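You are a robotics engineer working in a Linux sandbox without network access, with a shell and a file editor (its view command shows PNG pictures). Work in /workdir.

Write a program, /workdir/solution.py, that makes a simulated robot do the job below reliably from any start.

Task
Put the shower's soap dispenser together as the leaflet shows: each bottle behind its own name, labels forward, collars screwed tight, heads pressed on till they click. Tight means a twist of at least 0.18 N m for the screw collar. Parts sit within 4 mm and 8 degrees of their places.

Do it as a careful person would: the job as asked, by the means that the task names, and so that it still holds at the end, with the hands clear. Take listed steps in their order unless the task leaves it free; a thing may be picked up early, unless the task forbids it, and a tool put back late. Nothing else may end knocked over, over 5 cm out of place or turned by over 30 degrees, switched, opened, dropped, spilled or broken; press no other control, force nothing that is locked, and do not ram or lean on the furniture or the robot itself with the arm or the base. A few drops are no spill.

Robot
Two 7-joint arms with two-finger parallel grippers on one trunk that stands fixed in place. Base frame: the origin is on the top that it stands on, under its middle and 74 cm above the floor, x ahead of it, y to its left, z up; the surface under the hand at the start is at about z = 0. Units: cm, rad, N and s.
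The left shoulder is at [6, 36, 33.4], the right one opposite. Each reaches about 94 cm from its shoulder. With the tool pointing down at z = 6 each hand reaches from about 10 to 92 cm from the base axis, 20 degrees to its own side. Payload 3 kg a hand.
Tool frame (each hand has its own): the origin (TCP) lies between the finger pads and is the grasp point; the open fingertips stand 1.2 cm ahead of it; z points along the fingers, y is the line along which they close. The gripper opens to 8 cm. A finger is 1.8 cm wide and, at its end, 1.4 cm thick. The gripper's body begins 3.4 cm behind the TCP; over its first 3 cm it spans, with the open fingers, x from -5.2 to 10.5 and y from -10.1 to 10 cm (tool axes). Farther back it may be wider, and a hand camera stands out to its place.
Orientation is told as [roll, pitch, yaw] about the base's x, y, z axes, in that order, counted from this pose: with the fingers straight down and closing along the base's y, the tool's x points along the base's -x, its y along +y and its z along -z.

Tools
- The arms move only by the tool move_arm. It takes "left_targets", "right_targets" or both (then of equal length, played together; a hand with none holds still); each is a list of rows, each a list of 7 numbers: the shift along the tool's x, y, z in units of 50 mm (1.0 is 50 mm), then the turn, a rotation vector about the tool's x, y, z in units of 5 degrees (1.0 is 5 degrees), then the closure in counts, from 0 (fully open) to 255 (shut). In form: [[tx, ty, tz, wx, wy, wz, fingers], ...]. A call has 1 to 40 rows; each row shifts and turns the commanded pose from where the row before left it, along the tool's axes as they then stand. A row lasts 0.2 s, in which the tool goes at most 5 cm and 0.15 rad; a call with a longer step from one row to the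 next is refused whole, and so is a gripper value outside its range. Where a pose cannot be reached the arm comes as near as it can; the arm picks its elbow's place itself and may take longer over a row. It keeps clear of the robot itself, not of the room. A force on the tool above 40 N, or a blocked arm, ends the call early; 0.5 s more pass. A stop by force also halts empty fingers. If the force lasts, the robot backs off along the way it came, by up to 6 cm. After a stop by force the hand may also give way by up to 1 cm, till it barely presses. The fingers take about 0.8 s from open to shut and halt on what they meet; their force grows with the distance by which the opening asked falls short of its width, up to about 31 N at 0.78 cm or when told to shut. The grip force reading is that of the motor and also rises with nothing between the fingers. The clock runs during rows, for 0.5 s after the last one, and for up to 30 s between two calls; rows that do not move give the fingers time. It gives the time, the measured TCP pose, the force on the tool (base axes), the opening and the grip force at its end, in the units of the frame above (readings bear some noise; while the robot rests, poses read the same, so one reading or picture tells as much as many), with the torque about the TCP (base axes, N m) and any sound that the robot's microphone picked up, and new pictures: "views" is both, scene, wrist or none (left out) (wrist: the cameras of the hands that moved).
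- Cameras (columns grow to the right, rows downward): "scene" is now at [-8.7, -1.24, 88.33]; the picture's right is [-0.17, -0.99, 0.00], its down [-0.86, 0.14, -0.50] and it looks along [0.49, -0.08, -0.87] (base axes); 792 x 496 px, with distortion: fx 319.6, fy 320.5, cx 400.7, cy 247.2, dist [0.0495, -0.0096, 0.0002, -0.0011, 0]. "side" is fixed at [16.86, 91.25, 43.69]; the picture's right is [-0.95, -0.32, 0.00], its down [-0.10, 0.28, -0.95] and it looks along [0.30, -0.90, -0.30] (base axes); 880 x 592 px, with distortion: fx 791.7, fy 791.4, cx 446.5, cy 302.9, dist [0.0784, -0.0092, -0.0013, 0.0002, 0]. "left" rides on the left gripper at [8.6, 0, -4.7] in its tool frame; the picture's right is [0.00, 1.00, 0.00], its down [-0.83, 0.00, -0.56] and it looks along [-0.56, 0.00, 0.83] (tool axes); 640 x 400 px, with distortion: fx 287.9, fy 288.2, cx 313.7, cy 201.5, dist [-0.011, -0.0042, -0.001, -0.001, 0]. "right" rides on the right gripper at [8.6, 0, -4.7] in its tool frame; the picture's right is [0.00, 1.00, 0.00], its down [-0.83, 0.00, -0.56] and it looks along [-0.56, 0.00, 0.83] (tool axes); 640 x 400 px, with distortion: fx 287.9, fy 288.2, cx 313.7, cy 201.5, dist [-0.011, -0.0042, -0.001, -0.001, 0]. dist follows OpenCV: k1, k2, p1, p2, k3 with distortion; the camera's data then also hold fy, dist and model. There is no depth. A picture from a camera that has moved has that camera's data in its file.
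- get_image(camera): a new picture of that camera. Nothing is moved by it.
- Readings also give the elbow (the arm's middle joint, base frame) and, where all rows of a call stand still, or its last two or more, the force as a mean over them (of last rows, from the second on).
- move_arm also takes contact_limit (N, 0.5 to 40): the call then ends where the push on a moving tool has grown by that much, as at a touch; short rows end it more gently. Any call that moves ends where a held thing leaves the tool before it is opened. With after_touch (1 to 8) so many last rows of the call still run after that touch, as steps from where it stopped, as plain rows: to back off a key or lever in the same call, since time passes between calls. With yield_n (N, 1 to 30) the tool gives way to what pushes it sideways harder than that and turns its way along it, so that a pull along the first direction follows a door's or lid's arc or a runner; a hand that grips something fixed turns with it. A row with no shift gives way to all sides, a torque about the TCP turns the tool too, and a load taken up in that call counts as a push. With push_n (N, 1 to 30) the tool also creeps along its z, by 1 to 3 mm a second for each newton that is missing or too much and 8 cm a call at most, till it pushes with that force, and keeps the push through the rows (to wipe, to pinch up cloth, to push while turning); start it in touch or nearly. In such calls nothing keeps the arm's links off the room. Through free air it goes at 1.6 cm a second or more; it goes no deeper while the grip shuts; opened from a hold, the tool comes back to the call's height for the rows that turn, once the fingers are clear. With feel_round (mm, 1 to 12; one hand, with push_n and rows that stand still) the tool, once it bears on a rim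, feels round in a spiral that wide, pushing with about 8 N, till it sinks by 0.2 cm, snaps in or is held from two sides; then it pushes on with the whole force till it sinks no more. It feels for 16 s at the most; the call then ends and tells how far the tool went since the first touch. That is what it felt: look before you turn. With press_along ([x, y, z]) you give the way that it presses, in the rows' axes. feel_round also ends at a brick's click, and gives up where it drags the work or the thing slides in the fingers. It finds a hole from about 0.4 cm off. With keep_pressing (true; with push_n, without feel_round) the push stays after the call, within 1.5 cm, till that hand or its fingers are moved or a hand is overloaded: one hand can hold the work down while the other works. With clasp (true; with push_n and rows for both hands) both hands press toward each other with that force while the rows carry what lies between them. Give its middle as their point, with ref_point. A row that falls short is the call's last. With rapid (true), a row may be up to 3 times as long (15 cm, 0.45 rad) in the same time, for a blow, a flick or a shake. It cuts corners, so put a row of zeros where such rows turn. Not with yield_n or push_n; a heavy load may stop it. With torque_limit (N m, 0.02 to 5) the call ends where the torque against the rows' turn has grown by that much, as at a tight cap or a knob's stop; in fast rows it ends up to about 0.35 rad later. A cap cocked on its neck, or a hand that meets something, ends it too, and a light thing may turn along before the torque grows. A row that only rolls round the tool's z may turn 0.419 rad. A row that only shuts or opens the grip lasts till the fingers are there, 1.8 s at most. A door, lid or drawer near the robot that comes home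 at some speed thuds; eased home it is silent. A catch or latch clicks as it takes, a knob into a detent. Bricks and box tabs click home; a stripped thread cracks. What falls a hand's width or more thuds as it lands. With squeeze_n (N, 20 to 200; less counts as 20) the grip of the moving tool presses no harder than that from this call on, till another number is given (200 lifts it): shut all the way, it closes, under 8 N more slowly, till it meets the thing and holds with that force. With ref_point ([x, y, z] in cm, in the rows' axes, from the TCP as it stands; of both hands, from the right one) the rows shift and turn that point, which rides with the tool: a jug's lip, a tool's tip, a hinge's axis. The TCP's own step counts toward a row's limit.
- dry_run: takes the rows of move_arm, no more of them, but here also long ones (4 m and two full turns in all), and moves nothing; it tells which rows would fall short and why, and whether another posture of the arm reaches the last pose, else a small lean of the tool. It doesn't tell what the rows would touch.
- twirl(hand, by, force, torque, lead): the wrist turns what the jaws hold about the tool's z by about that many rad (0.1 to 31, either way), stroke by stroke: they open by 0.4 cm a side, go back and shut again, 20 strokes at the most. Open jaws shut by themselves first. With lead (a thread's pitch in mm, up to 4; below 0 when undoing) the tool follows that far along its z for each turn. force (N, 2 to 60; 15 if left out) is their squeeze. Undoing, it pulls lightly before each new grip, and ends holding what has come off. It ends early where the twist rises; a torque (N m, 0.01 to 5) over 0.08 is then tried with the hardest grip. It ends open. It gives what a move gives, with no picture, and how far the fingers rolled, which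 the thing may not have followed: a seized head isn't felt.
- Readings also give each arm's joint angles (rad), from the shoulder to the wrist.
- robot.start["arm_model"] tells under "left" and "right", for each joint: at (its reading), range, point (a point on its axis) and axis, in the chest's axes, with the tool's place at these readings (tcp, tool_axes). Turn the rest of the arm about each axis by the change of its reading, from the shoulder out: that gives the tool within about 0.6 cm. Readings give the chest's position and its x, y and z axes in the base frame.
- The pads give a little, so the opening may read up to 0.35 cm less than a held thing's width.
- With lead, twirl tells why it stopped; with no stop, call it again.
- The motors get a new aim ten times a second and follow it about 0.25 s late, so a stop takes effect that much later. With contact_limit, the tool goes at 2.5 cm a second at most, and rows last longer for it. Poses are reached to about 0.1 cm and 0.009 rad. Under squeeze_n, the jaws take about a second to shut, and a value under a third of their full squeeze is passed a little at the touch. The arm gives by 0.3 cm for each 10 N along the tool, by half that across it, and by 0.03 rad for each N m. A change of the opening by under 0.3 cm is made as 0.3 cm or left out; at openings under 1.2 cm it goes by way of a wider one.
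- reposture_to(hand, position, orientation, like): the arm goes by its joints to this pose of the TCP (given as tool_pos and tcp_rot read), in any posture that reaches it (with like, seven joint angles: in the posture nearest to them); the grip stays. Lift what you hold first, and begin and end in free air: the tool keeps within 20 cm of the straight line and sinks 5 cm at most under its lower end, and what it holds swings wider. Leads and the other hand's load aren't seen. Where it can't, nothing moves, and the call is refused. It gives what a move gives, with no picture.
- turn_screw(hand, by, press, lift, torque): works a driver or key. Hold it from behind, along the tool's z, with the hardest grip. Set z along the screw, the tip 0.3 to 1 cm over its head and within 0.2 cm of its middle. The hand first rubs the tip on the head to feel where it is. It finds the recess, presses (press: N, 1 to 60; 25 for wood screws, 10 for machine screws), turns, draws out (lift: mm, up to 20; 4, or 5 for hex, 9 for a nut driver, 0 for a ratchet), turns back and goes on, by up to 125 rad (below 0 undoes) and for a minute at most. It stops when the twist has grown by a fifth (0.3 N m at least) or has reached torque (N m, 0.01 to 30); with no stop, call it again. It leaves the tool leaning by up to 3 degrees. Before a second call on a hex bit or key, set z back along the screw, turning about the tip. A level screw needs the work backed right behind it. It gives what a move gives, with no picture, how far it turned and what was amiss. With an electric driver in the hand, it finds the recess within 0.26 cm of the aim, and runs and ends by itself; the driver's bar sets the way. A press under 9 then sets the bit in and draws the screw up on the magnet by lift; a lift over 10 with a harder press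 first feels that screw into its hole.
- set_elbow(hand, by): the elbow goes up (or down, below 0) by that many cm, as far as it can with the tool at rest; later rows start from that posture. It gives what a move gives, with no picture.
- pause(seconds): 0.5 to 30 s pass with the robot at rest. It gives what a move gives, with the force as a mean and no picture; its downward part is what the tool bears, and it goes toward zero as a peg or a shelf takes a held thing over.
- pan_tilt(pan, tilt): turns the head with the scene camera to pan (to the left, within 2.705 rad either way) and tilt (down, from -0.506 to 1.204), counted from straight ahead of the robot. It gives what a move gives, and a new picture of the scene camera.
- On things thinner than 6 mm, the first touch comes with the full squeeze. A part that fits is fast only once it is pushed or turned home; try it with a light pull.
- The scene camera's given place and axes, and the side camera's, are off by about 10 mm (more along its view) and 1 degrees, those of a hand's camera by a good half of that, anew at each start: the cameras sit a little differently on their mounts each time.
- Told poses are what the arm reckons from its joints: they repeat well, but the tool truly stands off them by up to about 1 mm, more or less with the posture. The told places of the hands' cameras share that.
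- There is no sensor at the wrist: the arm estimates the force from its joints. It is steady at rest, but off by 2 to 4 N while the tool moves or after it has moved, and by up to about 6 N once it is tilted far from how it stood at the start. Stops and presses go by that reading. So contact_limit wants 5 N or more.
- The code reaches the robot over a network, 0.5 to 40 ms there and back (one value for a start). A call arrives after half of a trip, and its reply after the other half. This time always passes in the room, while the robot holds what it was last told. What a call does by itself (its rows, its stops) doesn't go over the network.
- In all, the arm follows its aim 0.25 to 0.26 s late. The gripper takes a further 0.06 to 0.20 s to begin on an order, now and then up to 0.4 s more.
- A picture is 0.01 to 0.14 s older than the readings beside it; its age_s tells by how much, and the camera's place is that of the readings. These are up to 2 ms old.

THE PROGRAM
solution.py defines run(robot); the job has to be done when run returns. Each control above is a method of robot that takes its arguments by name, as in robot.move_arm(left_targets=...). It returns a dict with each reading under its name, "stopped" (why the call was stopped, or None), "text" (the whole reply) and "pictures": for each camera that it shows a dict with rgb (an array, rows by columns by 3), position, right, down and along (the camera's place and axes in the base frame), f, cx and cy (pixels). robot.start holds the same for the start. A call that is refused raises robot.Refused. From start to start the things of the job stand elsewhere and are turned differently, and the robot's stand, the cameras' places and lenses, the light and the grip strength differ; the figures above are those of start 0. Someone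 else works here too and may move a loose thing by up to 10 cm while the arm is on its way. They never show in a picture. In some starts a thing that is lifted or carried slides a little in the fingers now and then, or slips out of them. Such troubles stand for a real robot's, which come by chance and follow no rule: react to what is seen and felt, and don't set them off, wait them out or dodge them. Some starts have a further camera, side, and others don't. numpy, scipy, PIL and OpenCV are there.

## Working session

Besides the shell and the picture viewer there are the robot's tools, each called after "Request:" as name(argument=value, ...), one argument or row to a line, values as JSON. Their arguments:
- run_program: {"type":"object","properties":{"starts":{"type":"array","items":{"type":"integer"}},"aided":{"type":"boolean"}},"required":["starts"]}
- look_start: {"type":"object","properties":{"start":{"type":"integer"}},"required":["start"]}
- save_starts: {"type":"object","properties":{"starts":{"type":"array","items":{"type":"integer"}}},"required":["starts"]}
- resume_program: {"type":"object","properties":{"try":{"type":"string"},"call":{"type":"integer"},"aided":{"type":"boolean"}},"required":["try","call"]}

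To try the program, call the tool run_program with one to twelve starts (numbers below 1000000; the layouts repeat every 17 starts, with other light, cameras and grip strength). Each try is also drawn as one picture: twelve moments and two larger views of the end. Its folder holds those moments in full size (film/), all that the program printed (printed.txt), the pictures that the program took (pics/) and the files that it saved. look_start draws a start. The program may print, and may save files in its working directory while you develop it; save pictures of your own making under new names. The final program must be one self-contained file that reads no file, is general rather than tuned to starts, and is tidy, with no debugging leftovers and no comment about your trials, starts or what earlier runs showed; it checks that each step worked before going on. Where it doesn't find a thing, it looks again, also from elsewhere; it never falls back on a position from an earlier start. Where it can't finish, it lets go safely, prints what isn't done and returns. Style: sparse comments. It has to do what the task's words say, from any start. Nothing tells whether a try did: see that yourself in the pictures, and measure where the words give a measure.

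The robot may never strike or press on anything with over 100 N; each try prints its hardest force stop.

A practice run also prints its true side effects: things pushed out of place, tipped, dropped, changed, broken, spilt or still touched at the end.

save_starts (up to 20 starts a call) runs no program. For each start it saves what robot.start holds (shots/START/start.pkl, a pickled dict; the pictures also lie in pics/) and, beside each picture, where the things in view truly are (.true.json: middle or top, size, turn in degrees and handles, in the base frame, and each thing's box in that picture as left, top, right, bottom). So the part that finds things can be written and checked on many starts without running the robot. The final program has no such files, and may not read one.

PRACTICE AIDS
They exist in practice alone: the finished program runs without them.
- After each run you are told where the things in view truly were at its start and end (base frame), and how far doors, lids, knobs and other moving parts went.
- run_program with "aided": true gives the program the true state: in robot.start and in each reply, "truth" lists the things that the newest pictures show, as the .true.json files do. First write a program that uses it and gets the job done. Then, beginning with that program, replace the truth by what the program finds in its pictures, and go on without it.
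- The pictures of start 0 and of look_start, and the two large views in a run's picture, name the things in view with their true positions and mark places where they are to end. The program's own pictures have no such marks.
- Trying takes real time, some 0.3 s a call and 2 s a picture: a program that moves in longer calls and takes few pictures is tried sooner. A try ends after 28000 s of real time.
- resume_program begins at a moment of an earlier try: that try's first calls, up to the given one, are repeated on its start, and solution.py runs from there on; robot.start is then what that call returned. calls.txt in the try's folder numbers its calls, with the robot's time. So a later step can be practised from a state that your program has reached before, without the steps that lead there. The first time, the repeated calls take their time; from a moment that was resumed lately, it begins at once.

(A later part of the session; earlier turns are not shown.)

```bash
cd /workdir && cat dev/c_vision.py
```

```text
# ---------------------------------------------------------------- seeing

Edges = namedtuple("Edges", "points normals tints")
Found = namedtuple("Found", "pose score seen")
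TURNS = {"tray": 180, "stand": 180, "bottle": 90, "collar": 1, "pump": 1}


def sample(image, pixels):
    flat = pixels.reshape(-1, pixels.shape[-2], 2).astype(np.float32)
    values = cv2.remap(image, flat[..., 0], flat[..., 1], cv2.INTER_LINEAR, borderMode=cv2.BORDER_REPLICATE)
    return values.reshape(pixels.shape[:-1] + image.shape[2:])


def slopes(image, blur):
    """The gradient, levelled off so that a clear edge has a length of nearly one."""
    smooth = cv2.GaussianBlur(image, (0, 0), blur)
    slope = np.dstack([cv2.Sobel(smooth, cv2.CV_32F, 1, 0), cv2.Sobel(smooth, cv2.CV_32F, 0, 1)]) * (0.3 * blur + 0.15)
    return slope / np.sqrt(slope[..., :1] ** 2 + slope[..., 1:] ** 2 + np.float32(0.03))


class View:
    def __init__(self, picture, arm=None):
        self.arm, self.lens, self.tinted = arm, picture, {}
        self.told = shifted(np.eye(4), picture["position"])
        self.told[:3, :3] = Rotation.from_matrix(np.array([picture[k] for k in ("right", "down", "along")]).T).as_matrix()
        self.rgb = cv2.GaussianBlur(picture["rgb"].astype(np.float32), (0, 0), 0.6)
        self.tool = self.told @ inv(MOUNT)
        self.fingers = [(block, self.tool) for block in fingers(arm.width)] if arm else []
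        self.free = np.ones(self.rgb.shape[:2], np.float32)
        for block, T in self.fingers:
            cv2.fillConvexPoly(self.free, cv2.convexHull(self.project(carry(T, block.corners)).astype(np.int32)), 0.0)

    @property
    def camera(self):
        return self.told @ self.arm.fix if self.arm else self.told

    def image(self, tint):
        if tint not in self.tinted:
            logs = np.log(self.rgb + 20)
            self.tinted[tint] = np.dstack([logs, logs.min(2), logs.max(2)]) @ np.float32(tint)
        return self.tinted[tint]

    def project(self, points, camera=None):
        seen = carry(inv(self.camera if camera is None else camera), points)
        x, y = np.moveaxis(np.clip(seen[..., :2] / np.maximum(seen[..., 2:], 0.05), -2, 2), -1, 0)
        k1, k2, p1, p2, k3 = self.lens.get("dist", np.zeros(5))
        r = np.minimum(x * x + y * y, 2.5)
        gain = 1 + r * (k1 + r * (k2 + r * k3))
        u = self.lens["f"] * (x * gain + 2 * p1 * x * y + p2 * (r + 2 * x * x)) + self.lens["cx"]
        v = self.lens.get("fy", self.lens["f"]) * (y * gain + 2 * p2 * x * y + p1 * (r + 2 * y * y)) + self.lens["cy"]
        return np.stack([u, v], -1)

    def inside(self, pixels):
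        return ((pixels > 4) & (pixels < np.array(self.rgb.shape[1::-1]) - 5)).all(-1)

    def shows(self, points, solids):
        shown = self.inside(self.project(points))
        if shown.any():
            outside = clearance(points[shown, None], 0.0, solids) > -0.15
            shown[shown] = outside & ~hidden(points[shown], self.camera[:3, 3], solids + self.fingers)
        return shown

    def patch(self, face, xs, zs, solids):
        """The logs of red, green and blue on a face that looks along its -y, if the view shows it."""
        points = carry(face, np.array([(x, 0.0, z) for x in xs for z in zs]))
        shown = self.shows(points, solids)
        if shown.mean() > 0.4 and unit(self.camera[:3, 3] - points.mean(0)) @ -face[:3, 1] > 0.14:
            return np.log(sample(self.rgb, self.project(points[shown])) + 20).mean(0)


def outline(thing, pose, camera, spacing):
    """Points along the thing's edges, in its own frame, and the way out of it in the picture."""
    eye, parts = carry(inv(pose), camera[:3, 3]), [(np.zeros((0, 3)), np.zeros((0, 2)), np.zeros((0, 5)))]
    for block in thing.shape:
        corners = block.corners
        if block.lying:  # all but a band of it mirrors the table
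            corners = corners[unit(corners[:, :2]) @ unit(unit(eye[:2]) + unit(pose[2, :2]) + 1e-6) > 0.7]
        seen = carry(inv(camera) @ pose, corners)
        way = eye - block.pose[:3, 3]
        facing = block.solid or (unit(way) @ block.pose[:3, 2] > 0.15 and np.linalg.norm(way) < block.within)
        if block.tint is None or seen[:, 2].min() < 1 or not facing or block.lying == (not on_side(pose)):
            continue
        flat = seen[:, :2] / seen[:, 2:]
        ring = cv2.convexHull(flat.astype(np.float32), returnPoints=False)[:, 0]
        sides = flat[np.roll(ring, -1)] - flat[ring]
        marks = np.r_[0, np.linalg.norm(sides, axis=1).cumsum()]
        place = np.interp(np.arange(0, 0.999 * marks[-1], max(spacing, marks[-1] / 1500)), marks, np.arange(len(marks)))
        side, part = place.astype(int), place[:, None] % 1
        a, b = ring[side], np.roll(ring, -1)[side]
        near, far = (1 - part) / seen[a, 2:], part / seen[b, 2:]
        points = (near * corners[a] + far * corners[b]) / (near + far)
        normals = unit(sides[side, ::-1] * [1, -1])
        if block.lying:
            points[:, :2] = block.radius * unit(points[:, :2])
        others = [(other, np.eye(4)) for other in thing.shape if other.solid and other is not block]
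        keep = ~hidden(points, eye, others, 0.03)
        if block.solid:
            keep &= ~hidden(points, 2 * points - eye, [solid for solid in others if solid[0].tint == block.tint], -0.05)
        parts.append((points[keep], normals[keep], np.tile(block.tint, (keep.sum(), 1))))
    return Edges(*map(np.vstack, zip(*parts)))


def edges_in(view, thing, pose, solids):
    edges = outline(thing, pose, view.camera, 0.011)
    shown = view.shows(carry(pose, edges.points), solids)
    return Edges(*(column[shown] for column in edges))


def by_tint(edges):
    return [(tint, (edges.tints == tint).all(1)) for tint in set(map(tuple, edges.tints.tolist()))]


def measure(view, edges, pixels):
    """How far out from each pixel the edge truly lies, and how clear it is."""
    steps = np.arange(-4.5, 4.6, 0.5)
    probes = pixels[:, None] + steps[:, None] * edges.normals[:, None]
    levels = np.zeros(probes.shape[:2])
    for tint, some in by_tint(edges):
        levels[some] = sample(view.image(tint), probes[some])
    colours = sample(view.rgb, probes)
    clear = np.clip((levels[:, :-4] - levels[:, 4:]) / 0.09 - 0.15, 0, 1)
    steep = np.linalg.norm(colours[:, :-4] - colours[:, 4:], axis=2)
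    peaks = (steep[:, 1:-1] >= steep[:, :-2]) & (steep[:, 1:-1] > steep[:, 2:])
    merit = peaks * (clear * np.sqrt(steep) * np.exp(-steps[2:-2] ** 2 / 10))[:, 1:-1]
    each, best = np.arange(len(pixels)), merit.argmax(1) + 1
    before, at, after = (steep[each, best + k] for k in (-1, 0, 1))
    shift = np.clip(0.25 * (after - before) / np.maximum(2 * at - before - after, 1e-6), -0.25, 0.25)
    return steps[best + 2] + shift, clear[each, best] * (merit.max(1) > 0)


class Match:
    """A thing's edges in one view, and how they move with each way in which its pose is free."""

    def __init__(self, view, thing, pose, solids, pivots, freedoms):
        self.view, self.edges = view, edges_in(view, thing, pose, solids)
        points = carry(pose, self.edges.points)
        self.pixels = view.project(points)
        pivots = np.broadcast_to(pivots, (len(freedoms), 4, 4))
        nudged = [view.project(carry(T @ twist(way / 100) @ inv(T), points)) for T, way in zip(pivots, freedoms)]
        self.moves = 100 * (np.stack(nudged, -1) - self.pixels[..., None])
        self.across = np.einsum("nd,ndk->nk", self.edges.normals, self.moves)

    def scores(self, trials, blur, every):
        total = np.zeros(len(trials))
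        for tint, some in by_tint(self.edges):
            some = np.flatnonzero(some)[::every]
            pixels = self.pixels[some] + np.einsum("ndk,tk->tnd", self.moves[some], trials, optimize=True)
            total -= np.einsum("tnd,nd->t", sample(slopes(self.view.image(tint), blur), pixels), self.edges.normals[some])
        return total * every


def fit(thing, views, solids, guess, doubt, pivot=None):
    """The pose near the guess at which the thing's edges meet those in the views.

    doubt tells how far off the guess may be, along (cm) and about (degrees) the pivot's axes."""
    pivot = thing.pivot(guess) if pivot is None else pivot
    freedoms = np.diag(np.r_[doubt[:3], np.radians(doubt[3:])])[np.flatnonzero(doubt)]
    amount, reach, rounds = np.zeros(len(freedoms)), np.inf, 0
    while True:
        pose = pivot @ twist(amount @ freedoms) @ inv(pivot) @ guess
        matches = [Match(view, thing, pose, solids, pivot @ twist(amount @ freedoms), freedoms) for view in views]
        matches = [match for match in matches if len(match.pixels) > 5]
        if not matches:
            return Found(guess, 0.0, 0)
        across = np.vstack([match.across for match in matches])
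        _, spread, axes = np.linalg.svd(across / np.sqrt(len(across)), full_matrices=False)
        spans = np.minimum(1.2 * spread, reach)
        if spans.max() > 1.6:
            step = next(s for s in 1.1 ** np.arange(80) if np.prod(2 * np.round(spans / s) + 1) < 2500)
            grid = [np.arange(-n, n + 1) * step for n in np.round(spans / step)]
            trials = np.array(list(product(*grid))) / np.maximum(spread, 1e-6) @ axes
            every = len(across) // 130 + 1
            scores = sum(match.scores(trials, np.clip(0.55 * step, 0.8, 9), every) for match in matches) / len(across)
            amount = amount + trials[(scores - 0.04 * ((amount + trials) ** 2).sum(1)).argmax()]
            reach = min(1.3 * step, 0.6 * spans.max())
            continue
        offsets, clear = map(np.concatenate, zip(*(measure(m.view, m.edges, m.pixels) for m in matches)))
        if rounds == 4:
            return Found(pose, (clear * np.exp(-(offsets / 1.6) ** 4)).mean(), len(offsets))
        change = np.zeros(len(amount))
        for scale in (1.5, 0.8, 0.6):
            weights = clear / (1 + ((offsets - across @ change) / scale) ** 2) * 2 / max(len(offsets), 15)
            normal = across.T @ (weights[:, None] * across) + np.eye(len(amount))
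            change = np.linalg.solve(normal, across.T @ (weights * offsets) - amount)
        amount, reach, rounds = amount + change, 0.0, rounds + 1


def scan(thing, views, region, lie):
    """Poses on the table, lying so, at which the views show something like the thing's upper edges."""
    radius = np.linalg.norm(carry(lie, thing.skin)[:, :2], axis=1).max()
    cell = float(np.clip(radius / 22, 0.22, 1.0))
    edges = outline(thing, lie, frame(z=70.0, roll=180), max(radius / 400, 0.005))
    points, normals = carry(lie, edges.points), np.c_[edges.normals * [1, -1], np.zeros(len(edges.normals))]
    pad = int(radius / cell) + 3
    xs, ys = (np.arange(low - pad * cell, high + pad * cell, cell) for low, high in (region[:2], region[2:]))
    ground, shape = np.stack(np.meshgrid(xs, ys, 0.0), -1)[:, :, 0], (len(ys) - 2 * pad, len(xs) - 2 * pad)
    keys, layers = [(tuple(tint), round(z / cell) * cell) for tint, z in zip(edges.tints.tolist(), points[:, 2])], {}
    for tint, z in set(keys):
        total, count = 0.0, 0.0
        for view in views:
            pixels, grain = view.project(ground + z * UP), cell * view.lens["f"] / view.camera[2, 3]
            flat = sample(cv2.GaussianBlur(view.image(tint), (0, 0), 0.4 * grain), pixels)
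            shown = view.inside(pixels) * sample(view.free, pixels)
            total, count = total + np.moveaxis(slopes(flat, 1.0), 2, 0) * shown, count + shown
        layers[tint, z] = np.ascontiguousarray(total / np.maximum(count, 1), np.float32)
    turns = TURNS.get(thing.kind, 360) if abs(lie[2, 2]) > 0.999 else 360
    best, best_yaw = np.zeros(shape, np.float32), np.zeros(shape)
    for yaw in np.arange(0, turns, np.degrees(2.2 * cell / radius)):
        total, cells = np.zeros(shape, np.float32), np.round(carry(frame(yaw=yaw), points) / cell).astype(int) + pad
        for key, (i, j, _), (nx, ny, _) in zip(keys, cells, np.float32(carry(frame(yaw=yaw), normals))):
            layer = layers[key][:, j:j + shape[0], i:i + shape[1]]
            total -= nx * layer[0] + ny * layer[1]
        best_yaw[total > best], best = yaw, np.maximum(best, total)
    peaks = np.argwhere((best == maximum_filter(best, int(2.0 / cell) | 1)) & (best > 0.12 * len(keys)))
    return [(best[j, i] / len(keys), frame(xs[i + pad], ys[j + pad], 0.0, best_yaw[j, i]) @ lie) for j, i in peaks]


def far_edge(view):
    """Where the table ends and the paler wall begins."""
    poses = np.array([frame(x, yaw=yaw) for x in np.arange(62, 110, 0.5) for yaw in np.arange(-6, 6.1, 0.5)])
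    lines = [view.project(carry_all(poses, [(x, y, 0.0) for y in range(-56, 57, 2)])) for x in (-5, -2.5, -0.7, 0.7, 2.5, 5)]
    levels = np.array([sample(view.image(PALE), line) for line in lines])
    steps = np.maximum(levels[3:].min(0) - levels[:3].max(0), 0) * view.inside(lines[3])
    scores = np.tanh(steps / 0.25).mean(1)
    return Found(poses[scores.argmax()], scores.max(), np.count_nonzero(steps[scores.argmax()]))


def calibrate(rig, thing, views):
    """Find how each hand's camera truly sits on its mount, from many views of one thing."""
    doubts = np.r_[np.tile(np.repeat([2.0, 0.04], 3), 2), np.tile(np.repeat([0.06, 0.002], 3), len(views)), 2.0, 2.0, 0.05]
    freedoms, solids, parts = np.vstack([-np.eye(6), np.eye(6)[[0, 1, 5]]]), rig.solids(thing), []
    for index, view in enumerate(views):
        found = fit(thing, [view], solids, thing.pose, (2, 2, 0, 0, 0, 4))
        found = fit(thing, [view], solids, found.pose, (0.5, 0.5, 1, 2, 2, 2))
        if found.score > 0.55 and found.seen > 20:
            match = Match(view, thing, found.pose, solids, 6 * [view.camera] + 3 * [thing.pose], freedoms)
            offsets, clear = measure(view, match.edges, match.pixels)
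            misses = match.pixels - view.project(carry(thing.pose, match.edges.points))
            rates, mount, own = np.zeros((len(clear), len(doubts))), 6 * rig.arms.index(view.arm), 12 + 6 * index
            rates[:, np.r_[mount:mount + 6, own:own + 6, -3:0]] = match.across[:, np.r_[:6, :9]]
            parts.append((rates, offsets + (misses * match.edges.normals).sum(1), clear * min(1, 30 / len(clear))))
    if parts:
        (rates, misses, weights), x = map(np.concatenate, zip(*parts)), np.zeros(len(doubts))
        for scale in (30, 3, 1, 0.7, 0.7):
            trust = weights / (1 + ((misses - rates @ x) / scale) ** 2)
            x = np.linalg.solve(rates.T @ (trust[:, None] * rates) + np.diag(doubts ** -2), rates.T @ (trust * misses))
        for arm, change in zip(rig.arms, x[:12].reshape(2, 6)):
            arm.fix = arm.fix @ twist(change)
        thing.set(thing.pose @ twist(x[-3:] @ freedoms[6:]))
```

```bash
cd /workdir && cat dev/d_scene.py
```

```text
# ---------------------------------------------------------------- keeping track of the things

# The score from which a fit is believed, and how far off a first guess of the turn may be.
SURE = {"caddy": 0.55, "leaflet": 0.5, "stand": 0.5, "tray": 0.55, "bottle": 0.6, "pump": 0.5, "collar": 0.7, "head": 0.62}
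SWING = {"caddy": 4, "leaflet": 5, "stand": 5, "tray": 5, "bottle": 12, "pump": 0, "collar": 0, "head": 20}
HUES = np.array([(-0.6, 1.2, -0.6), (0.35, -0.1, -0.25), (-0.6, -0.2, 0.8)])
SPOTS = [(22, 20), (48, 20), (22, -20), (48, -20)]
MORE_SPOTS = [(35, 0), (18, 0), (55, 0), (35, 38), (35, -38), (58, 38), (58, -38), (20, -45), (20, 45)]


def sure(thing, pose):
    return SURE[thing.kind] - 0.1 * (thing.kind == "collar" and on_side(pose))


def around(pose, reach):
    x, y = pose[:2, 3]
    return max(x - reach, TABLE[0]), min(x + reach, TABLE[1]), max(y - reach, TABLE[2]), min(y + reach, TABLE[3])


class Scene:
    def __init__(self, rig):
        self.rig, self.faced, self.decoys = rig, set(), []
        self.caddy, self.leaflet, self.stand, self.tray = map(Thing, ("caddy", "leaflet", "stand", "tray"))
        self.bottles = {colour: Thing("bottle", colour) for colour in COLOURS}
        self.pumps, self.collars, self.heads = ([Thing(kind) for _ in WELLS] for kind in ("pump", "collar", "head"))
        rig.things = [self.caddy, self.leaflet, self.stand, *self.bottles.values(), self.tray,
                      *self.pumps, *self.collars, *self.heads]

    def lost(self):
        return [thing for thing in self.rig.things if thing.place is None]

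    def peer(self, poses, arm=None, extra=0.0):
        """A view from one of these poses, by the hand that holds something or else by the one that is out."""
        arms = [arm for arm in self.rig.arms if arm.load] or ([arm] if arm else self.rig.arms)
        for arm in sorted(arms, key=lambda arm: np.linalg.norm(arm.pose[:3, 3] - poses[:, :3, 3].mean(0))):
            if arm.visit(poses, extra):
                if not arm.load and arm.closure:
                    arm.grip(8.0)
                return [arm.look()]
        return []

    def overlook(self, spot, distance=48.0):
        return self.peer(vantages(np.r_[spot, 0.0], distance, ROUND, (34, 20)))

    def front_view(self, face, width, before=()):
        """A view of a face that looks along its -y, from where it shows best but for the views had before."""
        points, solids = carry(face, np.outer(np.linspace(-0.5, 0.5, 9), (width, 0, 0))), self.rig.solids()
        yaws = yaw_of(face) + 90 + np.arange(-60, 61, 15)
        poses = np.vstack([vantages(face[:3, 3], distance, yaws, (0, 12, 22, -12)) for distance in (30, 38, 46)])
        eyes = (poses @ MOUNT)[:, :3, 3]
        extra = np.linalg.norm(eyes - face[:3, 3], axis=1) ** 2 / (20 * (eyes - face[:3, 3]) @ -face[:3, 1])
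        extra += [8 * hidden(points, eye, solids).mean() for eye in eyes]
        for view in before:
            extra += 20 * (np.linalg.norm(eyes - view.camera[:3, 3], axis=1) < 8)
        return self.peer(poses, extra=extra)

    def vacant(self, thing, poses):
        """Which of these poses nothing else takes up. A bottle is unmistakable, and may have pushed small things aside."""
        core = thing.skin + 0.5 * (thing.skin.mean(0) - thing.skin)
        points = carry_all(np.array(poses), np.vstack([core, thing.shape[0].pose[:3, 3]]))
        but = [other for other in self.rig.things if other.base is thing or thing.colour and other.kind in LIFT]
        return clearance(points, 0.0, self.rig.solids(thing, *but)) > -0.2

    def borne(self, thing, pose):
        """Whether the thing would stay at that pose: flat on the table, or in touch with something."""
        flat = abs(np.sin(np.radians(2 * tilt_of(pose)))) < 0.45 and abs(thing.floor(pose)) < 0.6
        return flat or clearance(carry(pose, thing.skin)[None], 0.0, self.rig.solids(thing))[0] < 0.8

    def right_colour(self, thing, pose, views):
        if not thing.colour:
            return True
        faces = [pose @ frame(z=10.4, roll=-90)] + [pose @ frame(z=1.6, yaw=yaw) @ frame(y=-2.5) for yaw in (0, 90, 180, 270)]
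        patches = [view.patch(face, (-1.8, 1.8), (-1.0, 0.0, 1.0), self.rig.solids(thing)) for face in faces for view in views]
        patches = [patch for patch in patches if patch is not None]
        return bool(patches) and list(COLOURS)[(HUES @ np.median(patches, 0)).argmax()] == thing.colour

    def place(self, thing, views, guess, play):
        swing = SWING[thing.kind] or 10 * (tilt_of(guess) > 12)
        return fit(thing, views, self.rig.solids(thing), guess, (play, play, 0, 0, 0, swing * min(play, 1)))

    def candidates(self, thing, views, region, count, fallen=False):
        """The places in the region that look most like the thing, the best first."""
        lies = thing.lies() if fallen else [np.eye(4)]
        lies += [raised(lie, CADDY_TOP) for lie in lies if fallen and abs(np.sin(np.radians(2 * tilt_of(lie)))) < 0.2]
        guesses = thing.haunts * fallen
        for lie in lies:
            poses = [pose for _, pose in sorted(scan(thing, views, region, lie), key=lambda peak: -peak[0])[:150]]
            poses = [pose for pose in poses if all(apart(pose, decoy)[0] > 2.5 for decoy in self.decoys)]
            guesses += [pose for pose, free in zip(poses, self.vacant(thing, poses)) if free][:count] if poses else []
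        fits = [self.place(thing, views, pose, 3.0 if thing is self.leaflet else 1.0) for pose in guesses]
        for found in sorted(fits, key=lambda found: -found.score * found.seen ** 0.15)[:5 * fallen]:
            free = fit(thing, views, self.rig.solids(thing), found.pose, (0.7, 0.7, 1.5, 12, 12, 8))
            fits.append(free._replace(score=free.score - 0.06))
        fits = [found for found in fits if found.score > sure(thing, found.pose) and found.seen > 15 and self.borne(thing, found.pose)]
        return sorted(fits, key=lambda found: -found.score * found.seen ** 0.15)

    def search(self, views, things, region=TABLE, fallen=False):
        """Give a pose to each of these lost things that the views show."""
        for name in dict.fromkeys(thing.name for thing in things if fallen or thing.kind != "pump"):
            like = [thing for thing in things if thing.name == name]
            for found in self.candidates(like[0], views, region, 3 if fallen else 4 + 2 * len(like), fallen):
                if like and self.vacant(like[0], [found.pose])[0] and self.right_colour(like[0], found.pose, views):
                    self.faced.discard(like[0])
                    like.pop(0).set(found.pose)

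    def survey(self):
        rig, views = self.rig, []
        for arm in rig.arms:
            arm.surface()
        for spot in SPOTS:
            views += self.peer(vantages(np.r_[spot, 0.0], 48.0, [0], [34]), rig.arms[spot[1] < 0]) or self.overlook(spot)
        for spot in MORE_SPOTS:
            fits = [found for view in views for found in self.candidates(self.caddy, [view], TABLE, 2) if found.seen > 100]
            if fits:
                self.caddy.set(max(fits, key=lambda found: found.score * found.seen ** 0.5).pose)
                break
            views += self.overlook(spot)
        else:
            raise Stuck("the caddy is nowhere to be seen")
        calibrate(rig, self.caddy, views)
        self.search(views, [self.leaflet])
        close = self.circle(30.0 if self.leaflet.pose is not None else 40.0, (120, 0, -120), 15, rig.arms[::-1])
        calibrate(rig, self.caddy, views + close)
        self.leaflet.set(None)
        self.search(views, [self.leaflet])
        views += close
        self.search(views, self.lost())
        for pump, hole in zip(self.pumps, HOLES):
            pump.base, pump.place = self.stand, hole
        self.recover(views)
        views += self.circle(15.0, (60, -60), 30, rig.arms)
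        calibrate(rig, self.caddy, views)
        self.order = self.read_names(views)
        return views

    def circle(self, distance, sides, step, arms):
        """Views of the caddy from about these sides, by each hand."""
        middle, front, steps = self.caddy.pose[:3, 3] + CADDY_TOP * UP, yaw_of(self.caddy.pose) + 90, np.arange(-3, 4)
        return [view for arm, side in product(arms, sides) for view in
                self.peer(vantages(middle, distance, front + side + step * steps, (0, 15)), arm, np.repeat(steps ** 2 / 4, 2))]

    def examine(self, thing, pose):
        """Look from several sides at where a thing seems to lie. It is lost unless these views show it."""
        middle, distance, views = thing.pivot(pose), 17 + np.ptp(thing.corners, axis=0).max(), []
        for yaws in np.reshape(ROUND, (3, 4)):
            views += (self.peer(vantages(middle[:3, 3], distance, yaws, (0, 15, 30)))
                      or self.peer(vantages(middle[:3, 3], distance + 9, yaws, (0, 15, 30))))
        thing.set(None)
        thing.haunts = thing.haunts[:2] + [pose]
        if views:
            self.search(views, [thing], around(middle, 8), fallen=True)
            self.review(views[-1], middle[:3, 3], thing)
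        if thing.pose is None:
            thing.haunts.pop()
            self.decoys.append(pose)
        elif thing.kind == "collar" and on_side(thing.pose) and thing.pose[:2, 2] @ pose[:2, 2] < 0:
            thing.set(thing.pose @ frame(z=1.9, roll=180))  # on its side it looks alike either way round

    def recover(self, views=()):
        """Look for what is lost: first where it was last seen, then all over the table."""
        views, last_seen = list(views), self.rig.last_seen
        for thing in self.lost():
            if thing in last_seen and thing.floor(last_seen[thing]) < 2:
                self.examine(thing, last_seen[thing])
        self.decoys = []
        spots = [(last_seen[thing][:2, 3] + aside, 38.0) for thing in self.lost() if thing in last_seen
                 for aside in ((0, 0), (-7, 12), (-7, -12), (12, 0))]
        for spot, distance in spots + [(spot, 42.0) for spot in MORE_SPOTS + SPOTS]:
            if not self.lost():
                break
            fresh = self.overlook(spot, distance) or self.overlook(spot, distance + 12)
            views += fresh
            for some in (fresh, views[-4:]) if fresh else ():
                self.search(some, [thing for thing in self.lost() if thing not in last_seen])
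            for thing in [thing for thing in self.lost() if thing in last_seen and fresh]:
                self.search(views[-2:], [thing], around(fresh[0].camera, 36), fallen=True)
                if thing.pose is not None:
                    self.examine(thing, thing.pose)
        self.decoys = []
        if self.lost() == [self.leaflet]:
            self.rig.things.remove(self.leaflet)
        if self.lost():
            raise Stuck(f"the {self.lost()[0].name} is nowhere to be seen")

    def read_names(self, views):
        """The colours of the caddy's name plates, from its left to its right."""
        front, tried = self.caddy.pose @ frame(y=-6.5, z=1.8), []
        for _ in range(6):
            totals = dict.fromkeys(permutations(range(3)), 0.0)
            for view in views + tried:
                plates = [view.patch(front @ frame(x), np.linspace(-2.8, 2.8, 15), (-0.6, -0.2, 0.2, 0.6), self.rig.solids())
                          for x, _ in WELLS]
                for order in totals if all(plate is not None for plate in plates) else ():
                    totals[order] += sum(HUES[hue] @ plate for hue, plate in zip(order, plates))
            second, best = sorted(totals, key=totals.get)[-2:]
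            if totals[best] > totals[second] + 0.1:
                return [list(COLOURS)[hue] for hue in best]
            tried += self.front_view(front, 21.0, tried)
        raise Stuck("the names on the caddy cannot be read")

    def label_scores(self, bottle, views):
        """For each face, how clearly it bears a label's outline; nan if it is not seen."""
        scores, label, solids = np.full(4, np.nan), Thing("label", bottle.colour), self.rig.solids()
        for side, view in product(range(4), views):
            turned = bottle.pose @ frame(yaw=90 * side)
            if unit(carry(inv(turned @ label.shape[0].pose), view.camera[:3, 3]))[2] > 0.25:
                found = fit(label, [view], solids, turned, (0.15, 0.15, 0, 0, 0, 1.5))
                scores[side] = np.fmax(scores[side], found.score) if found.seen > 13 else scores[side]
        return scores

    def face(self, bottle, views=()):
        """Turn a standing bottle's frame so that its front is the face with the label; False if that is not seen."""
        if bottle in self.faced or bottle.fallen:
            return bottle in self.faced
        scores = self.label_scores(bottle, views)
        for steep, side in product((False, True), (0, 2, 1, 3)):
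            if not scores[side] < 0.4 and not (scores > 0.6).any():
                turned = bottle.pose @ frame(yaw=90 * side)
                yaws = yaw_of(turned) + 90 + np.array([0, 20, -20, 40, -40])
                fresh = (self.overlook(carry(turned, np.array([0, -14.0, 0]))[:2], 36.0) if steep
                         else self.peer(vantages(bottle.pose[:3, 3] + 5 * UP, 28.0, yaws, (0, 12))))
                for view in fresh:
                    self.confirm(bottle, view)
                scores = np.fmax(scores, self.label_scores(bottle, fresh))
        if (scores > 0.6).any() or (scores < 0.4).sum() == 3:
            bottle.set(bottle.pose @ frame(yaw=90 * np.nan_to_num(scores, nan=0.5).argmax()), bottle.base)
            self.faced.add(bottle)
        return bottle in self.faced

    def share_shown(self, thing, view):
        edges = outline(thing, thing.pose, view.camera, 0.02)
        shown = view.shows(carry(thing.pose, edges.points), self.rig.solids(thing))
        return shown.mean() if len(shown) else 0.0

    def follow(self, thing, view):
        """Bring a loose thing's pose up to date. False if it has been moved, or is lost."""
        was, found = thing.pose, self.place(thing, [view], thing.pose, 0.6)
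        if found.score < 0.75 and thing.kind != "pump" and not thing.fallen:
            rivals = [rival for rival in self.candidates(thing, [view], around(was, 13), 3)
                      if rival.score > max(found.score + 0.1, 0.7) and rival.seen > found.seen / 2
                      and self.right_colour(thing, rival.pose, [view])]
            if rivals and np.linalg.norm(rivals[0].pose[:3, 3] - was[:3, 3]) > 0.7:
                self.faced.discard(thing)
                thing.set(rivals[0].pose)
                return False
        if found.score < sure(thing, was) - 0.15:
            self.rig.lose(thing)
            return False
        thing.set(found.pose, thing.base)
        return True

    def confirm(self, thing, view, share=0.25):
        if self.share_shown(thing, view) > share and not self.follow(thing, view):
            raise Slipped(f"the {thing.name} is not where it was")

    def review(self, view, spot, *but):
        """Check the loose things near a spot; True if they all are where they were."""
        loose = [thing for thing in self.rig.things if thing.base is None and thing not in (self.leaflet, *self.lost(), *but)]
        near = [thing for thing in loose if np.linalg.norm(carry(thing.pose, thing.skin)[:, :2] - spot[:2], axis=1).min() < 22]
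        return all([self.follow(thing, view) for thing in near if self.share_shown(thing, view) > 0.6])
```

```bash
cd /workdir && cat dev/e_job.py
```

```text
# ---------------------------------------------------------------- the job

# How far a thing may turn and sag in the fingers, and the turns in which it fits its seat.
SPIN = {"tray": 0.7, "bottle": 0.7, "pump": 0, "collar": 0, "head": 6}
SAG = {"tray": 3.0, "bottle": 0.8, "pump": 0.8, "collar": 0.4, "head": 0.4}
FITS = {"tray": (0, 180), "bottle": (0,), "head": (0,), "pump": ANY_TURN, "collar": ANY_TURN}
RING = np.array([np.zeros(2)] + [frame(yaw=yaw)[:2, 0] for yaw in (0, 180, 60, 240, 120, 300)])
PROBES = np.vstack([0.15 * RING, 0.3 * RING])
TRIES = 4


def level(tool):
    """The level frame at the tool whose y is the fingers' closing line and whose x points to the camera."""
    return frame(*tool[:3, 3], yaw_of(tool @ frame(yaw=90)) + 90)


class Job:
    def __init__(self, robot):
        self.rig = Rig(robot)
        self.scene, self.planner = Scene(self.rig), Planner(self.rig)
        self.caddy, self.taken_as, self.task = self.scene.caddy, None, "finding the things"

    def persist(self, step, *arguments):
        """Begin a step anew till it has worked."""
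        for _ in range(3 * TRIES):
            try:
                self.scene.recover()
                return step(*arguments)
            except Slipped as trouble:
                print(trouble)
                for arm in self.rig.arms:
                    arm.back_off()
        raise Stuck("it fails again and again")

    def take(self, thing, plan):
        arm, scene, lift, fallen = plan.arm, self.scene, LIFT[thing.kind], thing.fallen
        opening = plan.width + widening(thing)

        def tool(height):
            return raised(thing.pose @ plan.grasp, height)

        arm.setbacks.append(tool(0.0))
        arm.travel(arm.aloft(tool(lift), HOVER), plan.posture)
        if not arm.can_reach(tool(lift), tool(0.0)):
            raise Slipped(f"the {arm.name} hand does not reach the {thing.name} that way")
        view = arm.look()
        if not scene.review(view, thing.pose[:3, 3], thing):
            raise Slipped(f"something near the {thing.name} has been moved")
        scene.confirm(thing, view)
        arm.grip(opening)
        there = arm.approach(tool(lift)) and arm.approach(tool(3.0))
        if there:
            scene.confirm(thing, arm.look())
        if not (there and arm.line(tool(2.6), 1.0) and arm.lower(arm.pose[2, 3] - tool(0.0)[2, 3])):
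            raise Slipped(f"the {arm.name} hand met something on its way to the {thing.name}")
        arm.grip(0.0)
        if abs(arm.width - plan.width + 0.1) > 0.35:
            arm.grip(opening)
            raise Slipped(f"the {arm.name} hand missed the {thing.name}")
        closing = arm.pose[:3, 1]
        thing.set(shifted(thing.pose, (arm.pose - tool(0.0))[:3, 3] @ closing * closing), arm)
        arm.load, arm.load_width, self.taken_as = thing, arm.width, thing.place
        arm.setbacks.pop()
        arm.rise(lift, 1.5)
        if fallen:
            arm.rise(np.ptp(thing.skin[:, 2]) / 2, 1.5)
            self.see_hold(arm, arm.look(), swung=True)

    def drag(self, thing):
        """Draw a thing that no hand can take out into the open, and have it looked for anew."""
        cost, arm, tool, posture, way = self.planner.drag(thing)
        if np.isfinite(cost) and not thing.base:
            arm.setbacks.append(tool)
            arm.grip(0.0)
            arm.travel(arm.aloft(raised(tool, RETREAT), HOVER), posture)
            if arm.approach(raised(tool, 2.5)) and not arm.lower(3.2, 0.3):
                arm.line(shifted(arm.pose, way), 0.25, push_n=8.0, press_along=(-arm.pose[2, :3]).tolist())
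                thing.set(shifted(thing.pose, 0.7 * (arm.pose - tool)[:3, 3] * [1, 1, 0]))
            arm.rise(RETREAT)
        self.rig.lose(thing)
        raise Slipped(f"no hand could take the {thing.name} from where it was")

    def see_hold(self, arm, view, swung=False):
        """Find how the thing sits in the fingers: as it was taken, unless it has clearly slid. True if it has tilted."""
        thing, solids, pivot, taken = arm.load, self.rig.solids(arm.load), level(arm.pose), arm.pose @ self.taken_as

        def turned(angle, play, sag):
            guess = pivot @ frame(pitch=angle) @ inv(pivot) @ taken
            return fit(thing, [view], solids, guess, (play, 0.3, play, 0.4, sag, SPIN[thing.kind]), pivot)

        found = firm = turned(0, 0.35, SAG[thing.kind])
        if swung or firm.score < 0.5:
            rivals = [turned(angle, 0.8, 6) for angle in range(-84, 85, 12)]
            best = max(rivals, key=lambda rival: rival.score * rival.seen ** 0.3)
            if best.seen > firm.seen / 2 and best.score > (firm.score + 0.05 if swung else max(firm.score + 0.15, 0.6)):
                found = best
        if found.score > 0.4:
            sunk = (taken - found.pose)[2, 3]
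            slid = found is not firm or swung or abs(sunk) > 0.25
            thing.set(found.pose if slid or thing.kind == "tray" else raised(found.pose, sunk), arm)
            self.taken_as = thing.place if slid else self.taken_as
        return found is not firm and tilt_of(inv(taken) @ found.pose) > 6

    def see_part(self, part, view):
        """Find where a part on the caddy stands within its play."""
        found = fit(part, [view], self.rig.solids(part), part.pose, (0.25, 0.25, 0, 0, 0, 0))
        if found.score > 0.45 and found.seen > 10:
            part.set(found.pose, self.caddy)

    def bring(self, arm, seats, base, under):
        """Bring the held thing over the easiest of these seats, and say where that is as the hand's camera sees it."""
        thing, entry, solids = arm.load, ENTRY[arm.load.kind] if base else 2.5, self.rig.solids(arm.load)
        rise, (seats, extra) = max(entry, RETREAT), map(np.array, zip(*seats))
        goals = base.pose @ seats if base else seats
        tools = goals @ inv(thing.place)
        costs, postures = arm.rate(tools, arm.load_width + RELEASE, solids, rise, HOVER, least=0.1)
        for i in np.flatnonzero(np.isfinite(costs)) if base else ():
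            costs[i] += 3 * hidden(carry(goals[i], thing.skin)[::3], (raised(tools[i], entry) @ MOUNT)[:3, 3], solids).mean() ** 2
        best = (costs + extra + 0.12 * np.abs(postures - arm.joints).sum(1)).argmin()
        if not np.isfinite(costs[best]):
            raise Slipped(f"the {arm.name} hand cannot bring the {thing.name} to its place")
        arm.setbacks.append(tools[best])
        arm.travel(arm.aloft(raised(tools[best], rise), HOVER), postures[best])
        goal = goals[best]
        for height in (rise, entry, entry)[:3 if base else 2]:
            view = arm.look()
            if self.see_hold(arm, view) and base:
                raise Slipped(f"the {thing.name} has tilted in the fingers")
            if not self.scene.review(view, goal[:3, 3], self.caddy):
                raise Slipped(f"something near the place of the {thing.name} has been moved")
            if base:
                self.scene.confirm(base, view, 0.15)
                goal = base.pose @ seats[best]
            if under:
                self.see_part(under, view)
                goal = shifted(goal, (under.pose - goal)[:3, 3] * [1, 1, 0])
            if not arm.approach(raised(goal, height) @ inv(thing.place)):
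                raise Slipped(f"the {thing.name} met something over its place")
        return goal

    def seat(self, arm, goal, slack):
        """Lower the held thing; where it rests on a rim, lift it a little and try beside. The pose at which it went in."""
        thing, heights = arm.load, []
        for aside in PROBES:
            there = shifted(goal, level(arm.pose)[:3, :2] @ aside)
            height = thing.pose[2, 3] - goal[2, 3]
            if heights:
                arm.line(raised(there, height) @ inv(thing.place), 1.0)
            if height < 1.8 or arm.lower(height - 1.2):
                arm.lower(thing.pose[2, 3] - goal[2, 3] + slack / 2, 0.2)
            tilted = self.see_hold(arm, arm.look())
            height, ends = thing.pose[2, 3] - goal[2, 3], (carry(thing.pose, thing.skin) - carry(goal, thing.skin))[:, 2]
            heights.append(height)
            lowest = height < max(heights) - 0.12 or len(heights) > len(RING) and height < min(heights) + 0.06
            if height < (max(slack, 0.35) if lowest else slack) and np.abs(ends).max() < slack + 0.3:
                return there
            arm.rise(0.8, 1.0)
            if tilted:
                break
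        raise Slipped(f"the {thing.name} does not go into its place")

    def press(self, arm, clicks):
        """Push a head down till one more click is heard. One that has not entered does not give at all."""
        rest, top, force = arm.read("contact_force")[2], arm.pose[2, 3], 0.0
        for _ in range(10):
            gives = arm.pose[2, 3] < top - 0.06
            if self.rig.clicks > clicks or force > (29 if gives else 13) or arm.load.pose[2, 3] < HEAD_END - 0.5:
                break
            arm.push(0.25)
            force = arm.read("contact_force")[2] - rest
        arm.push(-GIVE * force)
        return self.rig.clicks > clicks

    def clings(self, arm):
        """Lift a head off its pump; True, and down again, if the bottle has come up with it."""
        bottle = min(self.scene.bottles.values(), key=lambda bottle: apart(bottle.pose, arm.load.pose)[0])
        arm.rise(max(HEAD_START + 2.0 - arm.load.pose[2, 3], 0.0), 1.0)
        view, solids = arm.look(), self.rig.solids(*[thing for thing in self.rig.things if thing.base is self.caddy])
        up, down = (fit(bottle, [view], solids, raised(bottle.pose, z), (0.2, 0.2, z / 3, 1, 1, 1)) for z in (2.0, 0.0))
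        if up.score < max(down.score + 0.15, 0.45) or up.pose[2, 3] < BOTTLE_Z + 0.7:
            return False
        arm.lower(2.4, 0.2)
        return True

    def put(self, arm, seats, base=None, under=None):
        """True if the held thing is at one of the seats and let go, False if it is still held."""
        thing, clicks, goal = arm.load, self.rig.clicks, None
        snaps = base and thing.kind == "head"
        try:
            self.scene.recover()
            goal = self.bring(arm, seats, base, under)
            if snaps:
                self.seat(arm, raised(goal, HEAD_START - HEAD_END), 0.13)
                if not self.press(arm, clicks):
                    raise Slipped("a head does not click")
            else:
                goal = self.seat(arm, goal, 0.25 if base else 0.7)
        except Slipped as trouble:
            if not arm.load:
                raise
            print(trouble)
            if not (snaps and goal is not None and self.clings(arm)):
                arm.back_off()
                return False
            if not self.press(arm, clicks):
                self.release(arm, goal, base)
                raise Stuck("a head has jammed") from trouble
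        arm.setbacks.pop()
        self.release(arm, goal, base)
        return True

    def release(self, arm, goal, base):
        thing, arm.load = arm.load, None
        thing.set(goal, base)
        arm.grip(arm.load_width + RELEASE)
        arm.rise(RETREAT)

    def set_down(self, arm, stop=None):
        """Put the held thing on a free spot, as upright as it can be, or a pump in a free hole of its stand."""
        thing, stand = arm.load, self.scene.stand
        taken = [pump.place[0, 3] for pump in self.scene.pumps if pump.base is stand]
        holes = [(hole @ frame(yaw=yaw), 0.0) for hole in HOLES for yaw in ANY_TURN if all(abs(hole[0, 3] - x) > 2 for x in taken)]
        if thing.kind == "pump" and self.put(arm, holes, stand):
            return
        for _ in range(TRIES):
            rests = self.planner.rests(thing, stop)
            if rests and self.put(arm, rests):
                break
        else:
            raise Stuck(f"the {thing.name} cannot be put down")
        if tilt_of(thing.pose) > 1 or thing.pose[2, 3] > 0.5:
            self.rig.lose(thing)
        else:
            thing.set(raised(thing.pose, -thing.pose[2, 3]))
            self.scene.confirm(thing, arm.look())

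    def inspect(self, arm, part):
        """How a part that has been let go is seen to sit."""
        view, solids, spin = arm.look(), self.rig.solids(part), SPIN[part.kind] * 2
        held = fit(part, [view], solids, part.pose, (0.2, 0.2, 0.05, 0.5, 0.5, spin))
        free = fit(part, [view], solids, part.pose, (0.5, 0.5, 1.0, 4, 4, spin))
        return free if free.score > held.score + 0.15 else held

    def mount(self, things, seat, under):
        """Put one of these like things at its seat on the caddy, and give it back."""
        goal, loose = self.caddy.pose @ seat, [thing for thing in things if thing.base is not self.caddy]
        loose = [thing for thing in loose if apart(thing.pose, goal)[0] < 3] or loose
        known = not things[0].colour or self.scene.face(things[0])
        thing, plan = self.planner.plan(loose, goal if known else None)
        arm, thing.haunts = plan.arm, [thing.pose, goal]
        tries = plan.direct * (1 if thing.kind == "head" or thing.fallen else TRIES)
        if not np.isfinite(plan.cost):
            self.drag(thing)
        self.take(thing, plan)
        seats = [(seat @ frame(yaw=yaw), 0.0) for yaw in FITS[thing.kind]]
        if not any(self.put(arm, seats, self.caddy, under) for _ in range(tries)):
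            self.set_down(arm, plan.stop)
            raise Slipped(f"the {thing.name} has been put down, to be taken anew")
        found = self.inspect(arm, thing)
        off = (found.pose - thing.pose)[:3, 3]
        if thing.kind == "head":
            self.straighten(arm, thing, found)
        elif found.score < 0.25 or max(np.hypot(*off[:2]), off[2]) > 0.6 or tilt_of(found.pose) > 7:
            thing.set(found.pose) if found.score > 0.45 else self.rig.lose(thing)
            raise Slipped(f"the {thing.name} does not sit in its place")
        return thing

    def straighten(self, arm, head, found):
        """Turn a head that sits askew, with the hand that has just let go of it."""
        askew = yaw_of(inv(head.pose) @ found.pose)
        if found.score > 0.5 and abs(askew) > 4.5 and arm.lower(RETREAT):
            arm.grip(0.0)
            arm.line(head.pose @ frame(yaw=-askew) @ inv(head.pose) @ arm.pose, torque_limit=0.2)
            arm.grip(arm.load_width + RELEASE)
            arm.rise(RETREAT)
            self.inspect(arm, head)

    def grip_collar(self, collar):
        """Set a hand round a collar, along its axis, with room for the wrist to turn."""
        tools, plans = np.array([pointing(*collar.pose[:2, 3], COLLAR_START + 2.3, yaw) for yaw in ANY_TURN]), []
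        for arm in self.rig.arms:
            costs, postures = arm.rate(tools, 4.6, self.rig.solids(collar), RETREAT, HOVER, least=0.1)
            costs = costs + 0.3 * np.abs(postures[:, 6] + 0.8) + 0.1 * np.abs(postures - arm.joints).sum(1)
            plans.append((costs.min(), arm, tools[costs.argmin()], postures[costs.argmin()]))
        cost, arm, tool, posture = min(plans, key=lambda plan: plan[0])
        if not np.isfinite(cost):
            raise Stuck("no hand reaches the collar from above")
        arm.setbacks.append(tool)
        arm.travel(raised(tool, RETREAT), posture)
        arm.grip(4.6)
        for _ in range(2):
            view = arm.look()
            self.scene.confirm(self.caddy, view, 0.15)
            self.see_part(collar, view)
            tool = shifted(tool, (collar.pose - tool)[:3, 3] * [1, 1, 0])
            there = arm.approach(raised(tool, 3.5))
        if not (there and arm.lower(arm.pose[2, 3] - tool[2, 3])):
            raise Slipped(f"the {arm.name} hand met something on its way to the collar")
        arm.setbacks.pop()
        return arm

    def twirl(self, arm, by, **options):
        reply = self.rig.call("twirl", hand=arm.name, by=by, lead=10 * THREAD_LEAD * np.sign(by), force=20, **options)
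        arm.closure = int(255 * (1 - arm.width / 8))
        return abs(reply["fingers rolled"]), "twist" in str(reply["stopped"])

    def screw(self, collar):
        arm, rolled = self.grip_collar(collar), 0.0
        for by, torque in [(21.0, 0.25)] + 4 * [(3.0, 0.25)] + 4 * [(3.0, 0.21)]:
            if arm.pose[2, 3] < COLLAR_END + 2.3:
                arm.rise(COLLAR_END + 2.4 - arm.pose[2, 3])
            more, tight = self.twirl(arm, by, torque=torque)
            rolled += more
            if tight:
                break
        collar.set(raised(collar.pose, COLLAR_END - collar.pose[2, 3]), self.caddy)
        arm.rise(RETREAT)
        down = self.inspect(arm, collar).pose[2, 3] < COLLAR_END + 0.45
        if tight and not down and rolled < 15 and arm.lower(RETREAT):
            self.twirl(arm, -rolled - 2)
            arm.grip(4.6)
            collar.set(raised(collar.pose, COLLAR_START - COLLAR_END), self.caddy)
        if not (tight and (down or rolled > 15)):
            raise Slipped("a collar is not down and tight")

    def fit_on(self, things, x, y, z, under=None):
        self.task = f"putting the {things[0].name} in its place, and what comes after it"
        return self.persist(self.mount, things, frame(x, y, z), under)

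    def fit_bottles(self):
        """Stand each bottle behind its name, and once more if its front is then seen to be bare."""
        scene = self.scene
        bottles = [scene.bottles[colour] for colour in scene.order]
        for _ in range(TRIES):
            for bottle, well in zip(bottles, WELLS):
                if bottle.base is not self.caddy:
                    self.fit_on([bottle], *well, BOTTLE_Z)
            views = scene.front_view(self.caddy.pose @ frame(y=WELLS[0][1] - 2.5, z=7.4), 19.0)
            wrong = [bottle for bottle in bottles if scene.label_scores(bottle, views)[0] < 0.3]
            if not wrong:
                return bottles
            for bottle in wrong:
                scene.faced.discard(bottle)
                bottle.set(bottle.pose)
        raise Stuck("a label does not face forward")

    def run(self):
        scene = self.scene
        views = scene.survey()
        self.persist(lambda: [scene.face(bottle, views) for bottle in scene.bottles.values()])
        self.fit_on([scene.tray], 0.0, SLOT_Y, TRAY_Z)
        bottles = self.fit_bottles()
        pumps = [self.fit_on(scene.pumps, *well, PUMP_Z, bottle) for well, bottle in zip(WELLS, bottles)]
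        for well, bottle in zip(WELLS, bottles):
            collar = self.fit_on(scene.collars, *well, COLLAR_START, bottle)
            self.task = "screwing the collars tight, and what comes after it"
            self.persist(self.screw, collar)
        for well, pump in zip(WELLS, pumps):
            self.fit_on(scene.heads, *well, HEAD_END, pump)

    def leave(self):
        """Let go of what is still held, and take the hands away."""
        for arm in self.rig.arms:
            for step in (self.set_down, self.lay_down, Arm.back_off, Arm.park):
                try:
                    if arm.load or step in (Arm.back_off, Arm.park):
                        step(arm)
                except (Stuck, Slipped, self.rig.robot.Refused) as trouble:
                    print(trouble)

    def lay_down(self, arm):
        arm.lower(arm.load.floor(arm.load.pose) + 1.0)
        self.release(arm, arm.load.pose, None)


def run(robot):
    job = Job(robot)
    try:
        job.run()
    except (Stuck, Slipped, robot.Refused) as trouble:
        print(f"Not done: {job.task}; {trouble}")
    job.leave()
```

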